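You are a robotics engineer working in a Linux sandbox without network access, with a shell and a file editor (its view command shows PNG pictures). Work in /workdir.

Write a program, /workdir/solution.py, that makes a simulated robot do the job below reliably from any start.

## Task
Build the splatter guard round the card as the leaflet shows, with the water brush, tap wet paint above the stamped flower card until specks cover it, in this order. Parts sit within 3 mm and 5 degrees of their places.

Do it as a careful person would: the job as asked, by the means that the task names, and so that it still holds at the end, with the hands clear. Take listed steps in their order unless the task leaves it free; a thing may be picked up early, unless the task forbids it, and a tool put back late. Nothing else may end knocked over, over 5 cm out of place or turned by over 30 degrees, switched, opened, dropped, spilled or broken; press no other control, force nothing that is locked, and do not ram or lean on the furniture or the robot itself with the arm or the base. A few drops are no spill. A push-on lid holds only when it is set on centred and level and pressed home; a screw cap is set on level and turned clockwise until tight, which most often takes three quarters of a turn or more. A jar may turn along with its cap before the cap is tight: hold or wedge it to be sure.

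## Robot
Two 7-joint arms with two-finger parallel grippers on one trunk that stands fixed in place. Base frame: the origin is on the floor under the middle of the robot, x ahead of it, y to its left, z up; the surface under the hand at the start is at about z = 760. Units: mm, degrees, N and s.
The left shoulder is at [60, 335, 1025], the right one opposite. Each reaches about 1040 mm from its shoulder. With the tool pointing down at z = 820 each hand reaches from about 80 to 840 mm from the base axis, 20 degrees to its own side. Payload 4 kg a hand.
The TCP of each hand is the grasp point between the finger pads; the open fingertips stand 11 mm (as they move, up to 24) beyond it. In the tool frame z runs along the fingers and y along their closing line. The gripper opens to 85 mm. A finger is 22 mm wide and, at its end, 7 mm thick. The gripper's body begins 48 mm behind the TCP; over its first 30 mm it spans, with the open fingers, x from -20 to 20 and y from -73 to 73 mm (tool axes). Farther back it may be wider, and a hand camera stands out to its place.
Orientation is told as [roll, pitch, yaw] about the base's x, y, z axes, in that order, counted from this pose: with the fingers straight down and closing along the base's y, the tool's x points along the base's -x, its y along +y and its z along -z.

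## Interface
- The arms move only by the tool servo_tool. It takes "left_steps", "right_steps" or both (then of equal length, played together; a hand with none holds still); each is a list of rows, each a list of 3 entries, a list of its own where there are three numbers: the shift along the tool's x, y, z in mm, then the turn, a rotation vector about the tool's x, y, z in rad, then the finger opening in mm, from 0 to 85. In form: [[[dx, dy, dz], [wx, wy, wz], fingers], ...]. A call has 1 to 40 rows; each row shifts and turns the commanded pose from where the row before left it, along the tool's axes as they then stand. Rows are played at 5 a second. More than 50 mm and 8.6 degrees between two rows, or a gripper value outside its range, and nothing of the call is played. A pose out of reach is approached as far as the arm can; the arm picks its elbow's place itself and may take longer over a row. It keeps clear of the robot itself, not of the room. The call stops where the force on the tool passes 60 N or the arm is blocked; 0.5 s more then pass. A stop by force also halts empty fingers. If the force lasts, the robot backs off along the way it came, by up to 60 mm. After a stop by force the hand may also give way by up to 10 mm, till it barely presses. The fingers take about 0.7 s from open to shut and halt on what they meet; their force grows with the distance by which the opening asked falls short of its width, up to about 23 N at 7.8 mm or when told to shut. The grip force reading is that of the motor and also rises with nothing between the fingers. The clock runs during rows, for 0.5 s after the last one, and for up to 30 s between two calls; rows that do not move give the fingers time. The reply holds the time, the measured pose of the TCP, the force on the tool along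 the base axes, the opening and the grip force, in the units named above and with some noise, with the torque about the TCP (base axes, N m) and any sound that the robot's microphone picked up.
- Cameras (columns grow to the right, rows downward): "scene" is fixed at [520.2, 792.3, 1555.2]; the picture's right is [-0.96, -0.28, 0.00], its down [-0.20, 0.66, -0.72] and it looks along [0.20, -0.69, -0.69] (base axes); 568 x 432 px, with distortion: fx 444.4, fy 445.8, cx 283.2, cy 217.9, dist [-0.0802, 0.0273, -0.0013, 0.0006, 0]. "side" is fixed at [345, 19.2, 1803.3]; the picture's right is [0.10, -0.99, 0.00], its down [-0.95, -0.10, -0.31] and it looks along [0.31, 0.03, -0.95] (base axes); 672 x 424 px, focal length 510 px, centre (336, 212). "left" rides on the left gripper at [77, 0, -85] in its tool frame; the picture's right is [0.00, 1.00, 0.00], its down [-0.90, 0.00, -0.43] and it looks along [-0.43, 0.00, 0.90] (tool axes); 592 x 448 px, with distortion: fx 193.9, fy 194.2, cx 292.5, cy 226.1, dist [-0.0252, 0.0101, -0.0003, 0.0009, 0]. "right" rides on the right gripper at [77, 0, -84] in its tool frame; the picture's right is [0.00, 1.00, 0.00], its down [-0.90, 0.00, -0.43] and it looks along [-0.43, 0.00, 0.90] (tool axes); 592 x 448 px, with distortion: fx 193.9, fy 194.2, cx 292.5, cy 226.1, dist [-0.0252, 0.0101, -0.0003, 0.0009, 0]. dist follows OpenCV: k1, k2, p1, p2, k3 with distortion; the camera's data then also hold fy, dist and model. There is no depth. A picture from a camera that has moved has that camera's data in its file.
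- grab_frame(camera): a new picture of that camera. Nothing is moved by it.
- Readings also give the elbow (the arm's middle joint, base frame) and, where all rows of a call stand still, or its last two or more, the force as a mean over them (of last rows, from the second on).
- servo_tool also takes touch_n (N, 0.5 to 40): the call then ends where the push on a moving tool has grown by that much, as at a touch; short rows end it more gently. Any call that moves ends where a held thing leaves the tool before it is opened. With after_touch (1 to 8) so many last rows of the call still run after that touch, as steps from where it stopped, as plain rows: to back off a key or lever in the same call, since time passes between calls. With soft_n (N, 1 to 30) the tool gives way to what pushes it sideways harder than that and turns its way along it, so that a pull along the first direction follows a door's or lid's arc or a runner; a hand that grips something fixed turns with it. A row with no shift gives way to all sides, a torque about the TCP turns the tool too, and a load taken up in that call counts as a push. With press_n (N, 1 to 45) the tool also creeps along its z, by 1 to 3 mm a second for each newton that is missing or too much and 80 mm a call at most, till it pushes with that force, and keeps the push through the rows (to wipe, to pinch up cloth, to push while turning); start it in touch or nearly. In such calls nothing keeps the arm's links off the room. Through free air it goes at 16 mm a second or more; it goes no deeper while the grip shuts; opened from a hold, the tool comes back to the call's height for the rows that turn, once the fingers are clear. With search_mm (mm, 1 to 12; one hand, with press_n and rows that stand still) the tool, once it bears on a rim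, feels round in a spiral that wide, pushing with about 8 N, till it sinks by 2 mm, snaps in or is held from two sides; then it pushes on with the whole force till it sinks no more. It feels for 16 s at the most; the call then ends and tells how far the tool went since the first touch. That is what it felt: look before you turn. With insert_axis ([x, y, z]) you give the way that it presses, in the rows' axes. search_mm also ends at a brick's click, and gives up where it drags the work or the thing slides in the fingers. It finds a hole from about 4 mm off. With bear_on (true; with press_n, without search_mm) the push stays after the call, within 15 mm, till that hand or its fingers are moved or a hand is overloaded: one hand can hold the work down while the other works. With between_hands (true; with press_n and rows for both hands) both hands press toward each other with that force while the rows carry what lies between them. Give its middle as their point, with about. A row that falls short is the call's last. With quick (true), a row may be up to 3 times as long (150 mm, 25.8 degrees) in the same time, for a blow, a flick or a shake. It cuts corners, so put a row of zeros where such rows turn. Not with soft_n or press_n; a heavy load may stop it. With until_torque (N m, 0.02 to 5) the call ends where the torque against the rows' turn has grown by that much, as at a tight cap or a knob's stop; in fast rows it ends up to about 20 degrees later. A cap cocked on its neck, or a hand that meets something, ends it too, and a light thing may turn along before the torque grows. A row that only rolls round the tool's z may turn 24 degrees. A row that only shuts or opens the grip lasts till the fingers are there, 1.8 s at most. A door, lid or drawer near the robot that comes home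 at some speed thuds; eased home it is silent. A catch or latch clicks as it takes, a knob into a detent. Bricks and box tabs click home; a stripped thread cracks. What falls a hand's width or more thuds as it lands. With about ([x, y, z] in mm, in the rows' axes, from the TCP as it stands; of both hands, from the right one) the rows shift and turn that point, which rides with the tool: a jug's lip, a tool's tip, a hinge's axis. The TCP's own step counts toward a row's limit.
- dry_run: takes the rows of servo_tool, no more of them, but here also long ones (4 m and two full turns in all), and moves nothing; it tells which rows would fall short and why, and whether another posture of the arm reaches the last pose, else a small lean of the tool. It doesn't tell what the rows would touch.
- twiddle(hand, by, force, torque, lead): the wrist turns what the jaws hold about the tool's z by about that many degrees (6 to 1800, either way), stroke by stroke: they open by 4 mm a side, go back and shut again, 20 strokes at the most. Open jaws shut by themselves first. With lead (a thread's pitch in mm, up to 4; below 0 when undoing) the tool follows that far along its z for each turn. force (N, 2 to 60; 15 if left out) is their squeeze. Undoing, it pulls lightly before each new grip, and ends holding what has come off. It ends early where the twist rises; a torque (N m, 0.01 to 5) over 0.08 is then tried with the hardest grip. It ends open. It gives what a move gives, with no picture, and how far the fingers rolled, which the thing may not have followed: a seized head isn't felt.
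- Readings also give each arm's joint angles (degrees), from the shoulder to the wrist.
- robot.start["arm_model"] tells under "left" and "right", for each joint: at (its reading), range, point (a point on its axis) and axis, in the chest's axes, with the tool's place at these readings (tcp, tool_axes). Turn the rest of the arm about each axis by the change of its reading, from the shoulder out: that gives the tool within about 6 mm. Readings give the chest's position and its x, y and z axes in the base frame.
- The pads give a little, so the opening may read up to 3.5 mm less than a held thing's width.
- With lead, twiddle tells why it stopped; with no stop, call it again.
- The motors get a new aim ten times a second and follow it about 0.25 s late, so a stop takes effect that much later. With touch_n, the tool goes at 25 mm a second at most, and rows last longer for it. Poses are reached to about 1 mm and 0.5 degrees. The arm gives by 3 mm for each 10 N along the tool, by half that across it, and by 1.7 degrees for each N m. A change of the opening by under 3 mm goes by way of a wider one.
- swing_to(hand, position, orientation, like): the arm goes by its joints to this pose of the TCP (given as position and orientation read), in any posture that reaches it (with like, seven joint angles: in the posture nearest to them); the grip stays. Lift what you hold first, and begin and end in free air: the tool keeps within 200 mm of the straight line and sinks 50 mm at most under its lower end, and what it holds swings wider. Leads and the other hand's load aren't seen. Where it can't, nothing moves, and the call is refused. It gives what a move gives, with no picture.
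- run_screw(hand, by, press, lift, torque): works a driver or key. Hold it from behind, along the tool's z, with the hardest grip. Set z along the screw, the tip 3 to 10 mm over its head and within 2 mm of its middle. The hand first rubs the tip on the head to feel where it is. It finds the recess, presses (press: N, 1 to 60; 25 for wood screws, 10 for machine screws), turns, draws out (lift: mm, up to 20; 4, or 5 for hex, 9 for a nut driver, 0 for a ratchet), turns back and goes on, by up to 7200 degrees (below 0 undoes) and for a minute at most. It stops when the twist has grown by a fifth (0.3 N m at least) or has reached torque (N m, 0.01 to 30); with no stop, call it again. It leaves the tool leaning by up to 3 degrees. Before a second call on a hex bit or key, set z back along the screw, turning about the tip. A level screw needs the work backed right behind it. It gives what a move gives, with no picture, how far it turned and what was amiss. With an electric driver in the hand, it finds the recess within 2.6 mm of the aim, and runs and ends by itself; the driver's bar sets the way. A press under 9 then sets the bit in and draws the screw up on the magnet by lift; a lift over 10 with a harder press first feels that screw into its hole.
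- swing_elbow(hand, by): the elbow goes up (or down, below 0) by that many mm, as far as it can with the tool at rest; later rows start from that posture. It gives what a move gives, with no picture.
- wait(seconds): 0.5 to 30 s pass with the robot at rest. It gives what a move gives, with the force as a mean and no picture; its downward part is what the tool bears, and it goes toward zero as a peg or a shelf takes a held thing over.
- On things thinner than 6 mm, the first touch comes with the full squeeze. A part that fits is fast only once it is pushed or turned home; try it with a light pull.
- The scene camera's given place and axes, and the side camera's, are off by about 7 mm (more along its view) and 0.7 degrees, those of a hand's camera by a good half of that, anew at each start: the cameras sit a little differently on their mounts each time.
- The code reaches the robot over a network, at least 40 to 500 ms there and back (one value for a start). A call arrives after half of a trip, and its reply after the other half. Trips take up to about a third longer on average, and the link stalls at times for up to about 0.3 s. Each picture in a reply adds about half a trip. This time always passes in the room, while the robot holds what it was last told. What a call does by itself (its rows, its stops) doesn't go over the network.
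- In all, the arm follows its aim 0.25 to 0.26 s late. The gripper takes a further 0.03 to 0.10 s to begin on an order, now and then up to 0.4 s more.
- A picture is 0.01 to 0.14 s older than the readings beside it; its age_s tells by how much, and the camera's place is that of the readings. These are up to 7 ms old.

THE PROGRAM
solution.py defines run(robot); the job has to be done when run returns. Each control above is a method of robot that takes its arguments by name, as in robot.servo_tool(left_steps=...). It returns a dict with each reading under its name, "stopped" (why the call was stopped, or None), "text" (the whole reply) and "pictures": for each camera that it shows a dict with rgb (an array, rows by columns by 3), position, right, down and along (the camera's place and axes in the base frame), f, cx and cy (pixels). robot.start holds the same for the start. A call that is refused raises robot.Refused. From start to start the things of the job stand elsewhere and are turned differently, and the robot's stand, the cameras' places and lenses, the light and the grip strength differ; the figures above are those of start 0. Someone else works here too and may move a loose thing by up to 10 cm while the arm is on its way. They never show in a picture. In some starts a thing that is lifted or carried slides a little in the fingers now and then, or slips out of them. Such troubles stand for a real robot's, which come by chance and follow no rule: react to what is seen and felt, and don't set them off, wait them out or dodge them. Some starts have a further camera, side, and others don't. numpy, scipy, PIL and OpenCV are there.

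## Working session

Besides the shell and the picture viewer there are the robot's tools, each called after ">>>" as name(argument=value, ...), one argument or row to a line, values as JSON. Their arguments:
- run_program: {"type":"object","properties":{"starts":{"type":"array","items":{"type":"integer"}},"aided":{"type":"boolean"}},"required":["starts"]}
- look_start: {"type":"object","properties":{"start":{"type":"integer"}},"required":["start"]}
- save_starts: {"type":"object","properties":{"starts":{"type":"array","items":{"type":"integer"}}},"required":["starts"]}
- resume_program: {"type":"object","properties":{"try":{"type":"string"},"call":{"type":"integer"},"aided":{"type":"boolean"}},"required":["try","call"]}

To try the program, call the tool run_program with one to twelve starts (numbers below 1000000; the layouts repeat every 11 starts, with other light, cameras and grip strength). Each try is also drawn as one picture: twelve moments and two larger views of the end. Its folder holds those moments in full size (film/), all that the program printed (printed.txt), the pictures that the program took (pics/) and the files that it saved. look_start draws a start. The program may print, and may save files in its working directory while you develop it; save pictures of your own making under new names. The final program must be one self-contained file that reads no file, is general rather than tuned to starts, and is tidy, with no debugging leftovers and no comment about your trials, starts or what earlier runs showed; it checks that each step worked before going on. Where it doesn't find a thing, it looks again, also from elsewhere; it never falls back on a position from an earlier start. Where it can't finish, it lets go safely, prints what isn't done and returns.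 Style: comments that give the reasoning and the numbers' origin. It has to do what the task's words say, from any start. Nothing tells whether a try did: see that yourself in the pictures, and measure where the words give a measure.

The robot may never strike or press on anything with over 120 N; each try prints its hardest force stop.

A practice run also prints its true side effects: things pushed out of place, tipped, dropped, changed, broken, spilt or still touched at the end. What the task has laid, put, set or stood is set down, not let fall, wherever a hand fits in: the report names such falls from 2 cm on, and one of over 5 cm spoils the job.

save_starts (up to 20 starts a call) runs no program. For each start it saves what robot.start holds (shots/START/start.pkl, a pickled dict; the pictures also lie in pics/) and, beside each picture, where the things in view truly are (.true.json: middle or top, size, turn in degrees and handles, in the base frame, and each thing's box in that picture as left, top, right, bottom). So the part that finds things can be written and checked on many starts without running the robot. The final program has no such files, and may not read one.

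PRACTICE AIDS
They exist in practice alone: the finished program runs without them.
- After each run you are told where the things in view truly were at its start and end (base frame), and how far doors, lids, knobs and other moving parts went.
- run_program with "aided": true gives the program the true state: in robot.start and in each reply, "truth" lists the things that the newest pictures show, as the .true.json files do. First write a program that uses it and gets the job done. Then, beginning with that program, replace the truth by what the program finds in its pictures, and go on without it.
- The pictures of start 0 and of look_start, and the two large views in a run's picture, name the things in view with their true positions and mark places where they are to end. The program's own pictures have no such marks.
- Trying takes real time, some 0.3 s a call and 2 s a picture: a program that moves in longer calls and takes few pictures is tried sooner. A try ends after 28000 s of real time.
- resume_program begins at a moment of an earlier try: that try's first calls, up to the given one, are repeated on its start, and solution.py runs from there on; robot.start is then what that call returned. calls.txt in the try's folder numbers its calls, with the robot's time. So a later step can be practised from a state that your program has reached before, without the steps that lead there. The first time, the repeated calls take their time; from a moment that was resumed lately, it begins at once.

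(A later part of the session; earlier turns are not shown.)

```bash
cd /workdir; ls; wc -l src/*; cat src/70_survey.py
```

```text
__pycache__
dev
old
pics
runs
shots
solution.py
src
start0
view
   132 src/10_geom.py
   303 src/20_camera.py
   206 src/30_shape.py
    89 src/35_search.py
    99 src/40_parts.py
    36 src/45_rests.py
   178 src/50_arms.py
    89 src/55_grasps.py
   475 src/60_bench.py
   212 src/70_survey.py
   221 src/75_build.py
   221 src/80_paint.py
    16 src/90_run.py
  2277 total


# ---------------------------------------------------------------- finding the things

# Tool poses for calibration, as unlike as the wrist allows: twist, tilt, heading of the tilt, place.
VIEWS = [(150, 0, 0, (0, 0, 230)), (100, 30, 0, (-40, -30, 160)), (70, 30, 90, (0, -40, 220)),
         (20, 35, 90, (0, -60, 140)), (0, 35, -90, (0, 80, 190)), (-50, 30, -30, (-20, 40, 130)),
         (-90, 25, 0, (30, -20, 200))]


def within_reach(hand, T):
    return min((shift(-back) @ T for back in range(0, 200, 20)), key=lambda U: max(strain(hand, U), 0.7))


class Survey(Bench):
    """Finds the things, at the start and whenever one is lost."""

    def __init__(self, robot):
        super().__init__(robot)
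        self.rail = self.card = self.palette = self.brush = None
        self.mishaps = 0

    def spot_rail(self):
        """Roughly where the work is: from the hands as they stand, else from further places."""
        for ahead, aside in ((0, 0), (-60, 120), (60, -240)):
            if ahead:
                self.go_both({hand: [shift(ahead, aside) @ self.aim[hand], *REST] for hand in OTHER})
            pictures = [self.look(hand) for hand in OTHER]
            for picture in pictures:
                picture.eye.balance([picture])
            relief = Relief(pictures, (450, -450), (1050, 650), 4)
            for _, T in relief.candidates(RAIL, shift(z=MAT + 14), range(-45, 46, 3), 3):
                T, score = fit(RAIL, T, pictures, (6, 20, 2, 0.2, 0.2, 3), (16, 10, 5, 3, 2))
                if score > 0.15:
                    return level(*T[:2, 3], MAT + 14, heading(T[:3, 0]))
        raise Trouble("the rail is not to be seen")

    def calibration_round(self):
        """Both hands look at the table from seven sides; returns the pictures once the cameras are known."""
        middles = {"left": apply(self.home, (-230, 80, -17)), "right": apply(self.home, (-230, -280, 3))}
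        marks = {"left": apply(self.home, (-190, 80, 0)), "right": apply(self.home, (-190, -130, 0))}
        for aside in (0, 40):
            pictures = {hand: [] for hand in OTHER}
            for twist, tilt, toward, place in VIEWS:
                goals = {hand: tool(middles[hand] + place + aside * Y, tilt, toward, side * twist)
                         for hand, side in (("left", -1), ("right", 1))}
                self.go_both({hand: [within_reach(hand, T), *REST] for hand, T in goals.items()})
                for hand in OTHER:
                    pictures[hand].insert(0, self.look(hand))
            for hand in OTHER:
                self.eyes[hand].balance(pictures[hand])
            results = [calibrate(pictures[hand], marks[hand]) for hand in OTHER]
            log("cal", results)
            if all(count >= 30 and misfit < 0.7 for count, misfit in results):
                return pictures
        raise Trouble("the hand cameras could not be calibrated")

    def look_round(self, place):
        """Pictures of a place from four sides, by the nearer hand unless that one is full."""
        hand = "left" if place[1] > 0 else "right"
        if self.load(hand) and abs(place[1]) < 250:
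            hand = OTHER[hand]
        if abs(self.aim[OTHER[hand]][1, 3] - place[1]) < 450:
            self.make_way(OTHER[hand])
        target, pictures = np.array([*place[:2], TABLE + 25]), []
        toward = heading(target - SHOULDER[hand])
        middle = middle_twist(hand, tool(target))
        for twist in middle + np.array([135, 45, -45, -135]) * (1 if self.twist[hand] > middle else -1):
            views = [viewing(target, far, tilt, toward, twist) for far in (230, 280, 330) for tilt in (0, 15, 30, 45)]
            T = self.standpoint(hand, views, 85, 25)
            if T is not None:
                with contextlib.suppress(Trouble):
                    self.travel(hand, T, None if self.load(hand) else 85)
                    pictures.append(self.look(hand))
        return pictures

    def relief_round(self, place):
        place = np.clip(place[:2], (380, -600), (self.home[0, 3] - 80, 600))
        pictures = self.look_round(place)
        return Relief(pictures, place - 250, place + 250) if len(pictures) > 1 else None

    def vacant(self, shape, T):
        """Whether no known thing fills that place."""
        inner = apply(T, 0.7 * shape.skin[::7] + 0.3 * shape.skin.mean(0))
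        return not any(inside(self.where(t), t.shape.boxes, inner).mean() > 0.2 for t in self.things if not t.lost)

    def claim(self, picture):
        """Mark the edges of the known things: they prove nothing about another one."""
        picture.claimed[:] = 0
        strokes = []
        for thing in [t for t in self.things if not t.lost and t.shape is not LEAFLET]:
            e, _ = edges_in_view(thing.shape, self.where(thing), picture, self.screens(thing))
            ends = e[:, None, :3] + e[:, None, 3:6] * [[-0.6], [0.6]] * thing.shape.spacing
            strokes += list(np.rint(picture.project(apply(self.where(thing), ends))).astype(np.int32))
        cv2.polylines(picture.claimed, strokes, False, 1, 2)

    def try_pose(self, shape, T, pictures):
        """The proof and the fitted pose of a guess. An edge that other things hide counts as a third of a miss."""
        screens = self.screens()
        freedom = (4, 4, 4, 6, 6, 6) if shape in GRASPS else (4, 4, 0.3, 0.1, 0.1, 3)
        T, score = fit(shape, T, pictures, freedom, (6, 4, 2, 1.5, 1), screens)
        free, whole = (sum(len(edges_in_view(shape, T, p, others)[0]) for p in pictures) for others in (screens, ()))
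        return score * free / (free + (whole - free) / 3 + 1) * self.vacant(shape, T), T

    def search(self, shape, relief, guesses=()):
        """The proof and the pose of one more thing of this shape. The guesses are tried first."""
        def best(poses):
            return max([self.try_pose(shape, T, relief.pictures) for T in poses], key=first, default=(0, None))

        for picture in relief.pictures:
            self.claim(picture)
        score, T = best(guesses)
        if score < shape.proof:
            floors = (TABLE + 1, BOARD_TOP) if shape in GRASPS else (TABLE,) if shape in (BOARD, JAR) else (MAT,)
            rests = [(shift(z=floor) @ lying, yaws) for lying, yaws in RESTS[shape] for floor in floors]
            likely = [[T for _, T in relief.candidates(shape, *how, 10) if self.vacant(shape, T)] for how in rests]
            score, T = best([T for poses in likely for T in poses[:2 if shape is POST else 4]])
        log("search", shape.name, score, "" if T is None else brief(T))
        if score < 0.8 and shape in GRASPS and self.mishaps:
            rough, yaws = relief.coarser(), range(0, 360, 4)
            likely = [c for lying in tumbles(shape) for c in rough.candidates(shape, shift(z=MAT) @ lying, yaws, 8)]
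            poses = [U for _, U in sorted(likely, key=first, reverse=True) if self.vacant(shape, U)][:40]
            score, T = max((score, T), best(poses), key=first)
            log("tumbled", shape.name, score, "" if T is None else brief(T))
        if shape is LONG and T is not None:     # only its notch and its tongue tell which way round it lies
            score, T = best([T @ flip @ shift(x) for flip in FLIPS for x in (0, -8, 8)])
        if not score:
            return 0, None
        if shape is POST:       # its two ends differ only by the tenon and the pin
            T = max((T, T @ turn(X, 180)), key=lambda U: 0.3 * (U[2, 2] > 0.95)
                    + fit(POST_ENDS, U, relief.pictures, [0.3] * 6, (1.5, 1), self.screens())[1])
        corners = apply(T, shape.edges[:, :3])
        low = corners[corners[:, 2].argmin()]
        log("  found", score, brief(T), true_thing(self, shape))
        return score, shift(z=np.clip(self.floor(low) - low[2], 0, 2)) @ T

    def find(self, shape, near, relief=None, guesses=()):
        """Search the pictures at hand, then look afresh: at the place, then at others round it."""
        best = self.search(shape, relief, guesses) if relief else (0, None)
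        steps = [(0, 0), (-140, 0), (0, -220), (0, 220), (-140, -220), (-140, 220), (-70, -440), (-70, 440)]
        # A thing that has fallen among others may be partly hidden, so less is asked of it as the search goes on.
        while best[0] < shape.proof - 0.025 * min(8 - len(steps), 6):
            if not steps:
                raise Trouble(f"the {shape.name} is not to be found")
            relief = self.relief_round(near[:2] + steps.pop(0))
            if relief:
                best = max(best, self.search(shape, relief, guesses), key=first)
        return best[1]

    def slots(self, shape):
        return [self.board.T @ slot @ turn(Z, a) for slot in RACK.get(shape, []) for a in (0, 180)]

    def find_again(self, thing):
        if not thing.lost:
            return
        save(self, "lost")
        place, relief = thing.T[:3, 3], None
        if self.floor(place) == BOARD_TOP:      # the board may have been moved, with all that is on it
            relief = self.relief_round(place)
            self.board.lost = True
            score, T = self.search(BOARD, relief, [self.board.T]) if relief else (0, None)
            self.board.lost = False
            if score > BOARD.proof and max(apart(T, self.board.T)) > 3:
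                moved = T @ inv(self.board.T)
                for rider in [t for t in self.things if not t.hand and self.floor(t.T[:3, 3]) == BOARD_TOP]:
                    rider.T = moved @ rider.T
        thing.T, thing.lost = self.find(thing.shape, place, relief, [thing.T, *self.slots(thing.shape)]), False

    def persist(self, step, *args):
        """Do a step; after a mishap, get clear, find what was lost and do it again."""
        stuck = 0
        for tries in itertools.count(1):
            for thing in self.things:
                self.find_again(thing)
            try:
                return step(*args)
            except (Trouble, self.robot.Refused) as trouble:
                print(f"Mishap: {trouble}.")
                log("MISHAP", trouble)
                self.mishaps += 1
                self.back_off()
                if tries == 10 or self.mishaps > 25:
                    raise
            # Three failures in a row with a thing in hand may lie with the way that it is held.
            stuck = stuck + 1 if any(map(self.load, OTHER)) else 0
            for hand in OTHER:
                if stuck % 3 == 0 and self.load(hand):
                    with contextlib.suppress(Trouble):
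                        self.put_aside(hand)

    def survey(self):
        """Find the things on the mat, round the rail, and then those to the right of the mat."""
        def found(shape, relief, guesses=()):
            middle = np.array([relief.xs.mean(), relief.ys.mean()])
            return self.add(shape, self.find(shape, middle, relief, guesses))

        self.home = self.spot_rail()
        leaflet = self.add(LEAFLET, self.home @ BEHIND_RAIL)
        pictures = self.calibration_round()
        corner = self.home[:2, 3]
        relief = Relief(pictures.pop("left"), corner + (-400, -270), corner + (60, 420))
        self.rail, self.card, self.palette, self.brush = (found(s, relief) for s in (RAIL, CARD, PALETTE, BRUSH))
        self.home = self.rail.T = level(*self.rail.T[:2, 3], MAT + 14, heading(self.rail.T[:3, 0]))
        leaflet.T = self.home @ BEHIND_RAIL
        pictures["right"] += self.look_round(corner + (-200, -470))
        relief = Relief(pictures.pop("right"), corner + (-440, -760), corner + (100, -200))
        self.board = found(BOARD, relief)
        score, jar = self.search(JAR, relief)
        if score > JAR.proof:
            self.add(JAR, jar)
        for shape in (LONG, LONG, SHORT, ROD, BRACE, POST, POST):
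            found(shape, relief, self.slots(shape))
```

```bash
cd /workdir; cat src/75_build.py
```

```text
# ---------------------------------------------------------------- building the guard

# For each place: the part, and how far above its seat it first meets the guard.
STEPS = {"left post": (POST, 10), "right post": (POST, 10), "back": (SHORT, 60), "left side": (LONG, 59),
         "right side": (LONG, 59), "top": (BRACE, 13), "bar": (ROD, 18)}
# The joints take a part within about 1 mm, so misses are tried again on a 1 mm grid.
PECKS = [[(0, 0), (0, 0), (0, 1), (0, -1)], [(0, 0), (-1, 0), (1, 0), (-1, 1), (1, -1), (1, 1), (-1, -1)],
         [(0, 0), (2, 0), (-2, 0), (0, 2), (0, -2)]]


def error(name, T):
    """How far a part at T, in the rail's frame, is off its place: mm and degrees."""
    shape = STEPS[name][0]
    twins = {POST: [turn(Z, a) for a in range(0, 360, 90)], LONG: [FLAT]}.get(shape, FLIPS)
    distance, turned = min((apart(PLACES[name], T @ twin) for twin in twins), key=sum)
    return distance, 90 - abs(angle(T[:3, 0], Y) - 90) if shape is ROD else turned


class Builder(Survey):
    """The left hand sets the parts in; the right one hands them over and looks on from the side."""

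    def __init__(self, robot):
        super().__init__(robot)
        self.placed = {}
        self.checked = 0        # the count of mishaps when the guard was last looked over
        self.drift = np.zeros(6)        # how far the rail has come from its first pose, by all looks together

    def seat_of(self, name, *offset):
        return self.rail.T @ shift(*offset) @ PLACES[name]

    def offset(self, name, thing, frame=None):
        return apply(inv(self.rail.T if frame is None else frame), self.where(thing)[:3, 3]) - PLACES[name][:3, 3]

    def steady_frame(self):
        return self.home @ nudge(self.drift)

    def follow_rail(self, T, doubt, memory):
        """Take in a look that gives the rail's pose to `doubt` mm; within that, earlier looks count by this share."""
        seen, most = as_nudge(inv(self.home) @ T), doubt * np.array([1, 1, 1, 0.3, 0.3, 0.3])
        self.drift = seen + np.clip(memory * (self.drift - seen), -most, most)

    def watch(self):
        """Bring the right camera to the guard's right side."""
        target = apply(self.rail.T, (-70, -50, 50))
        views = [viewing(target, far, tilt, toward, toward)
                 for far, tilt, toward in itertools.product((270, 330), (70, 55), (70, 55, 40))]
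        T = self.standpoint("right", views, 85, 30)
        if T is not None and max(apart(T, self.aim["right"])) > 10:
            self.travel("right", T, 85)

    def see_guard(self):
        """Pictures by both hands. The rail lies loose, so its pose is brought up to date by each."""
        self.watch()
        pictures = [self.look(hand) for hand in OTHER]
        firm = {name: thing for name, thing in self.placed.items() if thing.shape not in (LONG, ROD)}
        frame = [(RAIL, np.eye(4))] + [(thing.shape, PLACES[name]) for name, thing in firm.items()]
        screens = self.screens(self.rail, *firm.values())
        known, freedom = self.rail.T, (2, 2, 0.05, 0.02, 0.02, 1)
        if fit(frame, known, pictures, freedom, (3, 1.5, 1), screens)[1] < 0.5:
            pushed = [known @ shift(x, y) for x, y in itertools.product(range(-32, 33, 8), repeat=2)]
            known = refit(frame, known, pushed, pictures, freedom, screens)[0]
        for picture in pictures:
            T, score = fit(frame, known, [picture], freedom, (3, 1.5, 1), screens)
            log("  guard", as_nudge(inv(self.home) @ T), score)
            if score > 0.35:
                break
        else:
            self.rail.lost = not self.placed
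            raise Trouble("the guard is not as it was")
        seen, score = fit(frame, T, pictures[1:], (1, 1, 1, 0.05, 0.05, 0.05), (3, 1.5, 1), screens)
        log("  right sees", as_nudge(inv(T) @ seen)[:3], score)
        if score > 0.35:        # between them the two cameras are off by up to 1 mm; let the right one agree
            pictures[1].stated = T @ inv(seen) @ pictures[1].stated
            self.follow_rail(shift(*(seen - T)[:2, 3] / 2) @ T, 1, 0.7)
        else:       # the left camera alone, with the guard at the edge of its picture
            self.follow_rail(T, 3, 0.85)
            T = self.steady_frame()
        log("  drift", self.drift)
        for thing in self.placed.values():
            thing.T = T @ inv(self.rail.T) @ thing.T
        self.rail.T = T
        return pictures

    def enter(self, name, thing):
        """Peck lightly at the joint until the part sinks in: 6 N sideways would slide the whole mat."""
        depth = STEPS[name][1]
        # A side panel passes the rail with no play, so it goes down 2.5 farther out.
        out = 2.5 if thing.shape is LONG else 0
        newtons = 6 if thing.shape in (POST, SHORT) else 4      # these two fit closely and rub
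        for pecks in PECKS:
            self.inspect(thing, self.see_guard())
            for x, y in pecks:
                hover = self.seat_of(name, x - out, y, depth + 3) @ inv(thing.T)
                above = self.offset(name, thing)[2] - depth - 3
                if above > 5:       # the first way down, which leads the back panel between the pins
                    hover = shift(z=above * (thing.shape is SHORT)) @ hover
                self.move("left", hover, HOLD, step=6)
                self.touch("left", (0, 0, depth - 7 - self.offset(name, thing)[2]), newtons)
                self.check_holds()
                log("  peck", x, y, self.offset(name, thing) - [0, 0, depth])
                if self.offset(name, thing)[2] < depth - 3.5:
                    return
            self.move("left", shift(z=5) @ self.aim["left"], *REST)
        raise Trouble(f"the {thing.shape.name} does not go in")

    def lower(self, name, thing, height):
        self.touch("left", (0, 0, height - self.offset(name, thing)[2]), 5, 12)
        self.check_holds()
        log("  down", self.offset(name, thing))
        if self.offset(name, thing)[2] > max(height, 0) + 3:
            raise Trouble(f"the {thing.shape.name} sticks")

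    def line_up(self, name, thing):
        """Correct the part's place just above its seat; a post thereby draws back the loose rail, if it pushed it."""
        frame, height = self.steady_frame(), 0.8
        for _ in range(8):
            log("  lined up", self.offset(name, thing, frame))
            if (np.abs(self.offset(name, thing, frame) - height * Z) < (0.6, 0.6, 1.5)).all():
                break
            self.move("left", frame @ shift(z=height) @ PLACES[name] @ inv(thing.T), *REST, step=3)

    def let_down_back(self, thing):
        """The lower finger is in the back panel's way: open, carry it down on that fingertip, and slide out."""
        T, rail = self.aim["left"], self.rail.T
        tip = (0, -42.5 * np.sign(T[2, 1]), fingertip(85))
        dipped = rail @ turn(Y, 20) @ inv(rail) @ T
        tip_way = apply(rail, [(6, 0, 12), (-15, 0, 12), (-60, 0, 40)])
        way = [shift(*(place - apply(dipped, tip))) @ dipped for place in tip_way]
        thing.T, thing.hand = self.seat_of("back"), None
        self.move("left", 68, 76, T @ shift(z=4), 85, HOLD, step=4)
        self.move("left", way[0], HOLD, step=6, swing=3)
        self.move("left", way[1], step=5)
        self.move("left", way[2], *REST)

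    def sits(self, name, thing, pictures):
        """Whether the pictures show the part in its place, with a margin on the task's 3 mm and 5 degrees."""
        slid = [self.seat_of(name) @ shift(x) for x in range(-18, 19, 6) if thing.shape in (LONG, ROD)]
        T, score = refit(thing.shape, self.seat_of(name), slid, pictures, (2, 2, 1, 1, 1, 2), self.screens(thing))
        log("  sits", name, as_nudge(inv(self.seat_of(name)) @ T), score, "TRUE", true_error(self, name))
        thing.T, thing.lost = T, score < 0.35
        self.find_again(thing)
        distance, turned = error(name, inv(self.steady_frame()) @ thing.T)
        return distance < 2.2 and turned < 4

    def spare(self, name):
        """The part for a place: the one in hand or already there, else the nearest that gave least trouble."""
        free = [thing for thing in self.things if thing.shape is STEPS[name][0] and thing not in self.placed.values()]
        there = [thing for thing in free if np.linalg.norm(self.offset(name, thing)) < 40]
        return max(free, key=lambda thing: (bool(thing.hand), thing in there, -thing.failures, thing.T[1, 3]))

    def set_in(self, name):
        (shape, depth), thing = STEPS[name], self.spare(name)
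        thing.failures += 1
        # The hand holds the back panel by its top and bottom edges, and so stops 32 above its seat.
        stop, hover = (32, depth + 18) if shape is SHORT else (0, depth + 12 + SLIDE)
        goal, points = self.seat_of(name, 0, 0, stop), self.obstacles("left", thing, other_hand=False)
        # A side panel or the rod that has only slid a little is not taken out of its joint.
        in_joint = shape in (LONG, ROD) and not thing.hand and max(error(name, inv(self.rail.T) @ thing.T)) < 6

        def cost(grasp):
            return self.fitness("left", goal @ grasp.plain, grasp, points, hover - stop) if grasp.final else np.inf

        self.fetch(thing, cost, lift=not in_joint)
        if self.offset(name, thing)[2] > 6 or not in_joint:
            self.travel("left", self.seat_of(name, 0, 0, hover) @ inv(thing.T))
            self.enter(name, thing)
            self.lower(name, thing, {SHORT: stop, LONG: 4, ROD: 4}.get(shape, -3))
        if shape in (LONG, ROD):
            self.inspect(thing, self.see_guard())
        if shape is SHORT:
            self.let_down_back(thing)
        else:
            self.line_up(name, thing)
            self.release("left")
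        if not self.sits(name, thing, self.see_guard()):
            raise Trouble(f"the {shape.name} does not sit right")
        self.placed[name] = thing

    def check_guard(self):
        """Look the whole guard over; parts that have been pushed out of place count as not set in."""
        rod = apply(self.rail.T, (-185, 0, 45))     # in the picture's middle, so that the fingers don't hide its knobs
        views = [viewing(rod, far, tilt) for far in (210, 240) for tilt in (30, 45)]
        self.watch()
        self.travel("left", min(views, key=lambda T: max(strain("left", T), 0.6)), 85)
        pictures = self.see_guard()
        self.placed = {name: thing for name, thing in self.placed.items() if self.sits(name, thing, pictures)}
        self.confirm(self.card, pictures[:1])
        self.centre_card()
        self.checked = self.mishaps

    def centre_card(self):
        """Something may have pushed the card: draw it back if it is not well within the guard's place."""
        place = self.rail.T @ shift(-133, 0, -13.6)
        for _ in range(3):
            off = apply(inv(place) @ self.card.T, CARD.edges[:, :3])
            log("card", brief(self.card.T), np.abs(off).max(0))
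            if (np.abs(off[:, :2]) < (128, 68)).all():
                return
            goal = place @ turn(Z, 180 * (place[:3, 0] @ self.card.T[:3, 0] < 0))
            self.drag(self.card, [goal @ inv(self.card.T)], 60)
            self.find_again(self.card)
        raise Trouble("the card does not lie within the guard")

    def next_part(self):
        # The card and the side panels lie loose, so a mishap may have shifted them.
        if self.checked < self.mishaps and len(self.placed) > 2 and not any(map(self.load, OTHER)):
            self.check_guard()
        name = next(name for name in STEPS if name not in self.placed)
        log("=====", name); save(self, name.replace(" ", "_"))
        self.set_in(name)

    def build(self):
        for _ in range(3):
            while len(self.placed) < len(STEPS):
                self.persist(self.next_part)
            self.persist(self.check_guard)
            if len(self.placed) == len(STEPS):
                return
        raise Trouble("the guard's parts do not stay in their places")
```

```bash
cd /workdir; cat src/30_shape.py src/35_search.py
```

```text
# ---------------------------------------------------------------- shapes and their fit to pictures

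PLAIN, OUTLINE, DARK = range(3)     # an edge shows anyhow; only as an outline; as the lip of a dark gap


class Shape:
    """A thing as solid boxes (for clearance and hiding) and points along its edges (for fitting)."""

    def __init__(self, name, colour, spacing, ends=("any", np.inf), proof=0.62):
        self.name, self.colour, self.spacing = name, colour, spacing
        self.ends = ends                        # another colour, and from how far along x it has that
        self.proof = proof                      # the share of its edges that must be seen to believe in it
        self.boxes = np.zeros((0, 2, 3))
        self.cores = np.zeros((0, 2, 3))        # boxes that lie wholly inside it
        self.edges = np.zeros((0, 13))          # point, direction, normals of the two faces, kind
        self.spots = []                         # (colour, points) that tell it from things of like outline

    def skin(self):
        return skin(self.boxes)

    def line(self, a, b, face, other, kind=PLAIN):
        """For a DARK edge, `face` is the lit face and `other` looks into the gap."""
        a, b = np.array(a, float), np.array(b, float)
        n = max(2, int(np.linalg.norm(b - a) / self.spacing + 0.43))
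        rows = [np.r_[a + f * (b - a), unit(b - a), face, other, kind] for f in (np.arange(n) + 0.7) / (n + 0.4)]
        self.edges = np.vstack([self.edges, rows])
        return self

    def spot(self, colour, *points):
        self.spots.append((colour, np.array(points, float)))
        return self

    def solid(self, low, high, inset=(0.05, 0.05, 0.05)):
        low, high = np.minimum(low, high), np.maximum(low, high)
        self.boxes = np.concatenate([self.boxes, [[low, high]]])
        self.cores = np.concatenate([self.cores, [[low + inset, high - inset]]])
        return self

    def prism(self, corners, z0, z1, axes=np.eye(3), kind=PLAIN):
        """The edges of a counter-clockwise polygon drawn out along the third of `axes`."""
        u, v, w = np.array(axes, float)
        ring = [x * u + y * v for x, y in corners]
        normals = [unit(np.cross(b - a, np.cross(u, v))) for a, b in zip(ring, ring[1:] + ring[:1])]
        for i, (a, b) in enumerate(zip(ring, ring[1:] + ring[:1])):
            self.line(a + z1 * w, b + z1 * w, w, normals[i], kind)
            self.line(a + z0 * w, b + z0 * w, -w, normals[i], kind)
            if np.cross(normals[i - 1], normals[i]) @ np.cross(u, v) > 0 and z1 - z0 > 2:
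                self.line(a + z0 * w, a + z1 * w, normals[i - 1], normals[i], kind)
        return self

    def block(self, low, high):
        (x0, y0, z0), (x1, y1, z1) = low, high
        return self.solid(low, high).prism([(x0, y0), (x1, y0), (x1, y1), (x0, y1)], z0, z1)

    def rim(self, centre, axis, radius, of="end", n=12):
        """The round edge of an end, of a hole, or of a collar where a barrel turns dark."""
        axis = np.array(axis, float)
        u = np.roll(axis, 1)
        for a in np.arange(n) * 2 * np.pi / n:
            out = np.cos(a) * u + np.sin(a) * np.cross(axis, u)
            faces = {"end": (*axis, *out, PLAIN), "hole": (*axis, *-out, DARK), "collar": (*out, *axis, DARK)}[of]
            self.edges = np.vstack([self.edges, np.r_[centre + radius * out, np.cross(axis, out), faces]])
        return self

    def barrel(self, axis, start, end, radius, end_radius=None):
        """A round part on one of the shape's own axes."""
        end_radius = radius if end_radius is None else end_radius
        u, v = np.roll(axis, 1), np.roll(axis, 2)
        for a in np.arange(16) * np.pi / 8:
            left, out, right = (np.cos(b) * u + np.sin(b) * v for b in (a - np.pi / 16, a, a + np.pi / 16))
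            self.line(start * axis + radius * out, end * axis + end_radius * out, left, right, OUTLINE)
        wide = max(radius, end_radius)
        inset = (wide - 0.68 * min(radius, end_radius)) * (u + v) + 0.05
        return self.solid(start * axis - wide * (u + v), end * axis + wide * (u + v), inset)

    def square_hole(self, x, y, z, half):
        for u in (X, Y, -X, -Y):
            middle, along = np.array([x, y, z]) + half * u, half * np.cross(Z, u)
            self.line(middle - along, middle, Z, -u, DARK).line(middle, middle + along, Z, -u, DARK)
        return self


def skin(boxes, spacing=6.0):
    """Points all over the faces of some boxes."""
    points = []
    for low, high in boxes:
        lines = [np.linspace(a, b, int(np.ceil((b - a) / spacing)) + 1) for a, b in zip(low, high)]
        for k in range(3):
            face = [line[[0, -1]] if i == k else line for i, line in enumerate(lines)]
            points.append(np.stack(np.meshgrid(*face), -1).reshape(-1, 3))
    return np.unique(np.vstack(points).round(1), axis=0)


def inside(T, boxes, points, margin=0.0):
    local = apply(inv(T), points)[:, None]
    return ((local > boxes[:, 0] - margin) & (local < boxes[:, 1] + margin)).all(2).any(1)


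def edges_in_view(shape, T, picture, others=()):
    """The rows of shape.edges that the picture can show, and which of them are outline."""
    e = shape.edges
    origin = apply(inv(T), picture.place)
    toward = unit(origin - e[:, :3])
    first, second = (toward * e[:, 6:9]).sum(1), (toward * e[:, 9:12]).sum(1)
    outline = (first > 0) != (second > 0)
    # A crease beside a face seen almost edge-on melts into the outline next to it.
    crease = np.minimum(first, second) > 0.12
    keep = np.choose(e[:, 12].astype(int), [outline | crease, outline, first > 0.25])
    keep[keep] = ~ray_hits(origin, e[keep, :3], shape.cores, 0.3)
    points = apply(T, e[:, :3])
    at = picture.project(points)
    keep &= (at > 3).all(1) & (at < np.array(picture.rgb.shape[1::-1]) - 4).all(1)
    if others:
        keep &= sample(picture.claimed, at, cv2.INTER_NEAREST) == 0
    for U, boxes in [*picture.hands, *others]:
        back = inv(U)
        keep[keep] = ~ray_hits(apply(back, picture.place), apply(back, points[keep]), boxes, 1.0)
    return e[keep], outline[keep] & (e[keep, 12] != DARK)


def find_edges(shape, T, picture, edges, outline, reach):
    """Search across each edge point, `reach` mm either way.

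    Gives the offset found (pixels), its weight, and how the offset changes
    as the point moves (pixels per mm).
    """
    points = apply(T, edges[:, :3])
    at = picture.project(points)
    rates = np.stack([picture.project(points + d) - at for d in (X, Y, Z)], -1)
    dark = edges[:, 12] == DARK
    outward = (edges[:, 9:12] + edges[:, 6:9] * ~dark[:, None]) @ T[:3, :3].T
    along = np.einsum("nij,nj->ni", rates, edges[:, 3:6] @ T[:3, :3].T)
    across = unit(along)[:, ::-1] * [1, -1]
    across *= np.where(np.einsum("ni,nij,nj->n", across, rates, outward) < 0, -1, 1)[:, None]
    rate = np.einsum("ni,nij->nj", across, rates)
    scale = np.linalg.norm(rate, axis=1)
    wide = np.maximum(reach * scale, 1.5)
    limit = np.ceil(min(wide.max(), 25)) + 2
    steps = np.arange(-limit, limit + 0.1, 0.5)
    line = at[:, None] + steps[:, None] * across[:, None]
    beside = [line + k * unit(along)[:, None] for k in (-1.2, 0, 1.2)]      # three lines even out the grain
    profile = sum(sample(picture.map("channels"), pixels, cv2.INTER_CUBIC) for pixels in beside) / 3
    slope = (profile[:, 2:] - profile[:, :-2]) / (profile[..., 0].mean(1)[:, None, None] + 25)
    strength = np.where(dark[:, None], np.maximum(-slope[..., 0], 0), np.linalg.norm(slope, axis=2))
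    at_end = np.abs(edges[:, 0]) > shape.ends[1]
    own = sample(picture.map(shape.colour), line)
    own[at_end] = sample(picture.map(shape.ends[0]), line[at_end])
    before, here, after = strength[:, 2:-4], strength[:, 3:-3], strength[:, 4:-2]
    inner, outer, steps = own[:, :-8], own[:, 8:], steps[4:-4]
    # An edge counts by its contrast, up to a point, and only with the thing's colour on its inner side.
    worth = ramp(here, 0.012, 0.05) * (0.6 + 0.4 * ramp(here, 0.05, 0.25)) * (here >= before) * (here > after) * inner
    choice = worth * (1 + outline[:, None] * (inner - outer)) * np.exp(-0.8 * (steps / wide[:, None]) ** 2)
    n, best = np.arange(len(at)), (choice * (np.abs(steps) <= wide[:, None])).argmax(1)
    a, b, c = before[n, best], here[n, best], after[n, best]
    offset = steps[best] + np.clip(0.25 * (c - a) / np.maximum(2 * b - a - c, 1e-9), -0.5, 0.5)
    # Points that crowd in the picture count less; a coloured end, which nothing else resembles, counts double.
    crowding = np.minimum(np.linalg.norm(along, axis=1) * shape.spacing / 2.5, 1) * (1 + at_end)
    return offset, worth[n, best] * (np.abs(offset) <= wide + 0.5), rate, crowding


def fit(shape, T, pictures, freedom, reaches=(5, 3, 1.5, 1), others=(), axes=None):
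    """Move the shape, or a rigid list of (shape, offset), from T onto its edges in the pictures.

    `freedom` holds how far T may be off: along three axes (mm) and about them
    (degrees); the base's axes unless others are given. Returns the pose and the
    share of the edge points in view that lie on an edge.
    """
    parts = shape if isinstance(shape, list) else [(shape, np.eye(4))]
    axes = np.eye(3) if axes is None else axes
    freedom = np.asarray(freedom, float)
    start, v = T, np.zeros(6)
    for reach in reaches:
        found = []
        for picture, (part, place) in itertools.product(pictures, parts):
            rest = [(T @ at, other.cores) for other, at in parts if at is not place]
            edges, outline = edges_in_view(part, T @ place, picture, [*others, *rest])
            if len(edges) > 5:
                offset, worth, rate, crowding = find_edges(part, T @ place, picture, edges, outline, reach)
                lever = np.radians(np.cross(apply(place, edges[:, :3]) @ T[:3, :3].T, rate))
                found.append(np.column_stack([offset, worth, crowding, rate @ axes, lever @ axes]))
        if not found:
            return start, 0.0
        found = np.vstack(found)
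        offset, worth, crowding, J = found[:, 0], found[:, 1], found[:, 2], found[:, 3:] * freedom
        wide = np.maximum(reach * np.linalg.norm(found[:, 3:6], axis=1), 1.5)
        step = np.zeros(6)
        for tight in (1.0, 0.6, 0.4, 0.3, 0.3):
            weight = 2 * worth * crowding / (1 + ((offset - J @ step) / (tight * wide)) ** 2) ** 2
            step = np.linalg.solve(J.T @ (J * weight[:, None]) + np.eye(6), J.T @ (weight * offset) - v)
        v += step
        move = nudge(np.r_[axes @ (v * freedom)[:3], axes @ (v * freedom)[3:]])
        T = pose(start[:3, 3] + move[:3, 3], move[:3, :3] @ start[:3, :3])
    on_edge = ramp(worth, 0.05, 0.4) * ramp(np.abs(offset - J @ step), 1.3, 0.7)
    return T, float(on_edge @ crowding / max(crowding.sum(), 12))


def refit(shape, known, rivals, pictures, freedom, others, axes=None):
    """Fit the shape where it is thought to be, and from rival poses, which count if clearly better."""
    T, score = fit(shape, known, pictures, freedom, (3, 1.5, 1), others, axes)
    rivals = [fit(shape, U, pictures, 3 * np.array(freedom), (5, 3, 1.5, 1), others, axes) for U in rivals]
    log("  refit", getattr(shape, "name", "frame"), as_nudge(inv(known) @ T), score, "rival", [(as_nudge(inv(known) @ U), round(q, 2)) for U, q in sorted(rivals, key=lambda r: r[1])[-1:] if q > score + 0.04])
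    # A freer fit must do better by 0.08 than the tight one, and a distant one by as much again.
    ranked = [(rival - 0.08 - 0.08 * ramp(max(apart(U, known)), 2, 6), U, rival) for U, rival in rivals]
    return max([(score, T, score), *ranked], key=first)[1:]

# ---------------------------------------------------------------- searching for things

def layer(points):
    return 3 * np.rint(points[:, 2] / 3)


class Relief:
    """Where several pictures agree on an edge or a colour, in level layers over a part of the table.

    Each picture is laid onto each layer. Only what truly lies at that height
    comes to the same place from all sides, so shadows and print don't count.
    """

    HEADINGS = 8

    def __init__(self, pictures, low, high, step=2.0):
        self.pictures, self.step = pictures, step
        self.xs, self.ys = np.arange(low[0], high[0], step), np.arange(low[1], high[1], step)
        self.layers = {}

    def coarser(self):
        return Relief(self.pictures, (self.xs[0], self.ys[0]), (self.xs[-1], self.ys[-1]), 1.7 * self.step)

    def agreed(self, z, name, measure):
        if (z, name) not in self.layers:
            self.layers[z, name] = self.mean_view(z, name, measure)
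        return self.layers[z, name]

    def mean_view(self, z, name, measure):
        grid = plane_grid(self.xs, self.ys, z)
        total, count = 0, 0
        for picture in self.pictures:
            at = picture.project(grid)
            # A flat line of sight smears the layer and is often blocked.
            steep = (picture.place[2] - z) / np.linalg.norm(grid - picture.place, axis=2)
            weight = (picture.shows(at) * ramp(steep, 0.25, 0.6)).astype(np.float32)
            if name == "log":
                weight *= 1 - sample(picture.claimed, at, cv2.INTER_NEAREST)
            total, count = total + weight * measure(sample(picture.map(name), at)), count + weight
        return total / np.maximum(count, min(len(self.pictures), 3) / 1.5)

    def edges(self, z):
        def by_heading(plan):
            dx, dy = (cv2.Sobel(plan, -1, *order, scale=1 / 8) for order in ((0, 1), (1, 0)))
            xx, xy, yy = (dx * dx).mean(2), (dx * dy).mean(2), (dy * dy).mean(2)
            across = [np.sqrt(np.abs(s * s * xx - 2 * s * c * xy + c * c * yy))
                      for c, s, _ in np.float32([bearing(180 * k / self.HEADINGS) for k in range(self.HEADINGS)])]
            return np.array([ramp(a - 1.5 * across[k - self.HEADINGS // 2], 0.005, 0.04) for k, a in enumerate(across)])

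        return self.agreed(z, "log", by_heading)

    def colour(self, z, name):
        return self.agreed(z, name, lambda plan: plan)

    def mean_at(self, layers, points):
        """For each place on the table, the mean of the layers at the points' offsets from it."""
        total = np.zeros((len(self.xs), len(self.ys)), np.float32)
        for plan, (i, j) in zip(layers, np.rint(points[:, :2] / self.step).astype(int)):
            there = plan[max(i, 0):i if i < 0 else None, max(j, 0):j if j < 0 else None]
            total[max(-i, 0):, max(-j, 0):][:there.shape[0], :there.shape[1]] += there
        return total / len(points)

    def likeness(self, shape, T):
        """How well the shape, at the height and turn of T, fits each place."""
        e = shape.edges
        along, first, second = (e[:, k:k + 3] @ T[:3, :3].T for k in (3, 6, 9))
        on_top = np.choose(e[:, 12].astype(int), [np.maximum(first[:, 2], second[:, 2]) > 0.6,
                                                  first[:, 2] * second[:, 2] < 0, first[:, 2] > 0.6])
        chosen = np.flatnonzero(on_top & (np.abs(along[:, 2]) < 0.75))
        chosen = chosen[np.linspace(0, len(chosen) - 1, min(len(chosen), 48)).astype(int)]
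        points = apply(T, e[chosen, :3])
        ways = np.rint(heading(along[chosen].T) * self.HEADINGS / 180).astype(int) % self.HEADINGS
        score = self.mean_at([self.edges(z)[k] ** 2 for z, k in zip(layer(points), ways)], points)
        body = [(shape.colour, 0.7 * e[chosen[::3], :3])] if shape.colour in ("wood", "teal") else []
        for name, spots in shape.spots + body:
            points = apply(T, spots)
            score *= self.mean_at([self.colour(z, name) for z in layer(points)], points) ** 2
        return score

    def candidates(self, shape, rest, yaws, count):
        """The likeliest (score, pose) of a shape that rests as `rest` does, turned by one of the yaws."""
        best, which = 0, 0
        for yaw in yaws:
            score = self.likeness(shape, turn(Z, yaw) @ rest)
            best, which = np.maximum(best, score), np.where(score > best, yaw, which)
        peaks = np.argwhere((best == ndimage.maximum_filter(best, round(14 / self.step) | 1)) & (best > 0.02))
        peaks = peaks[np.argsort(-best[tuple(peaks.T)])[:count]]
        return [(float(best[i, j]), level(self.xs[i], self.ys[j], 0, which[i, j]) @ rest) for i, j in peaks]
```

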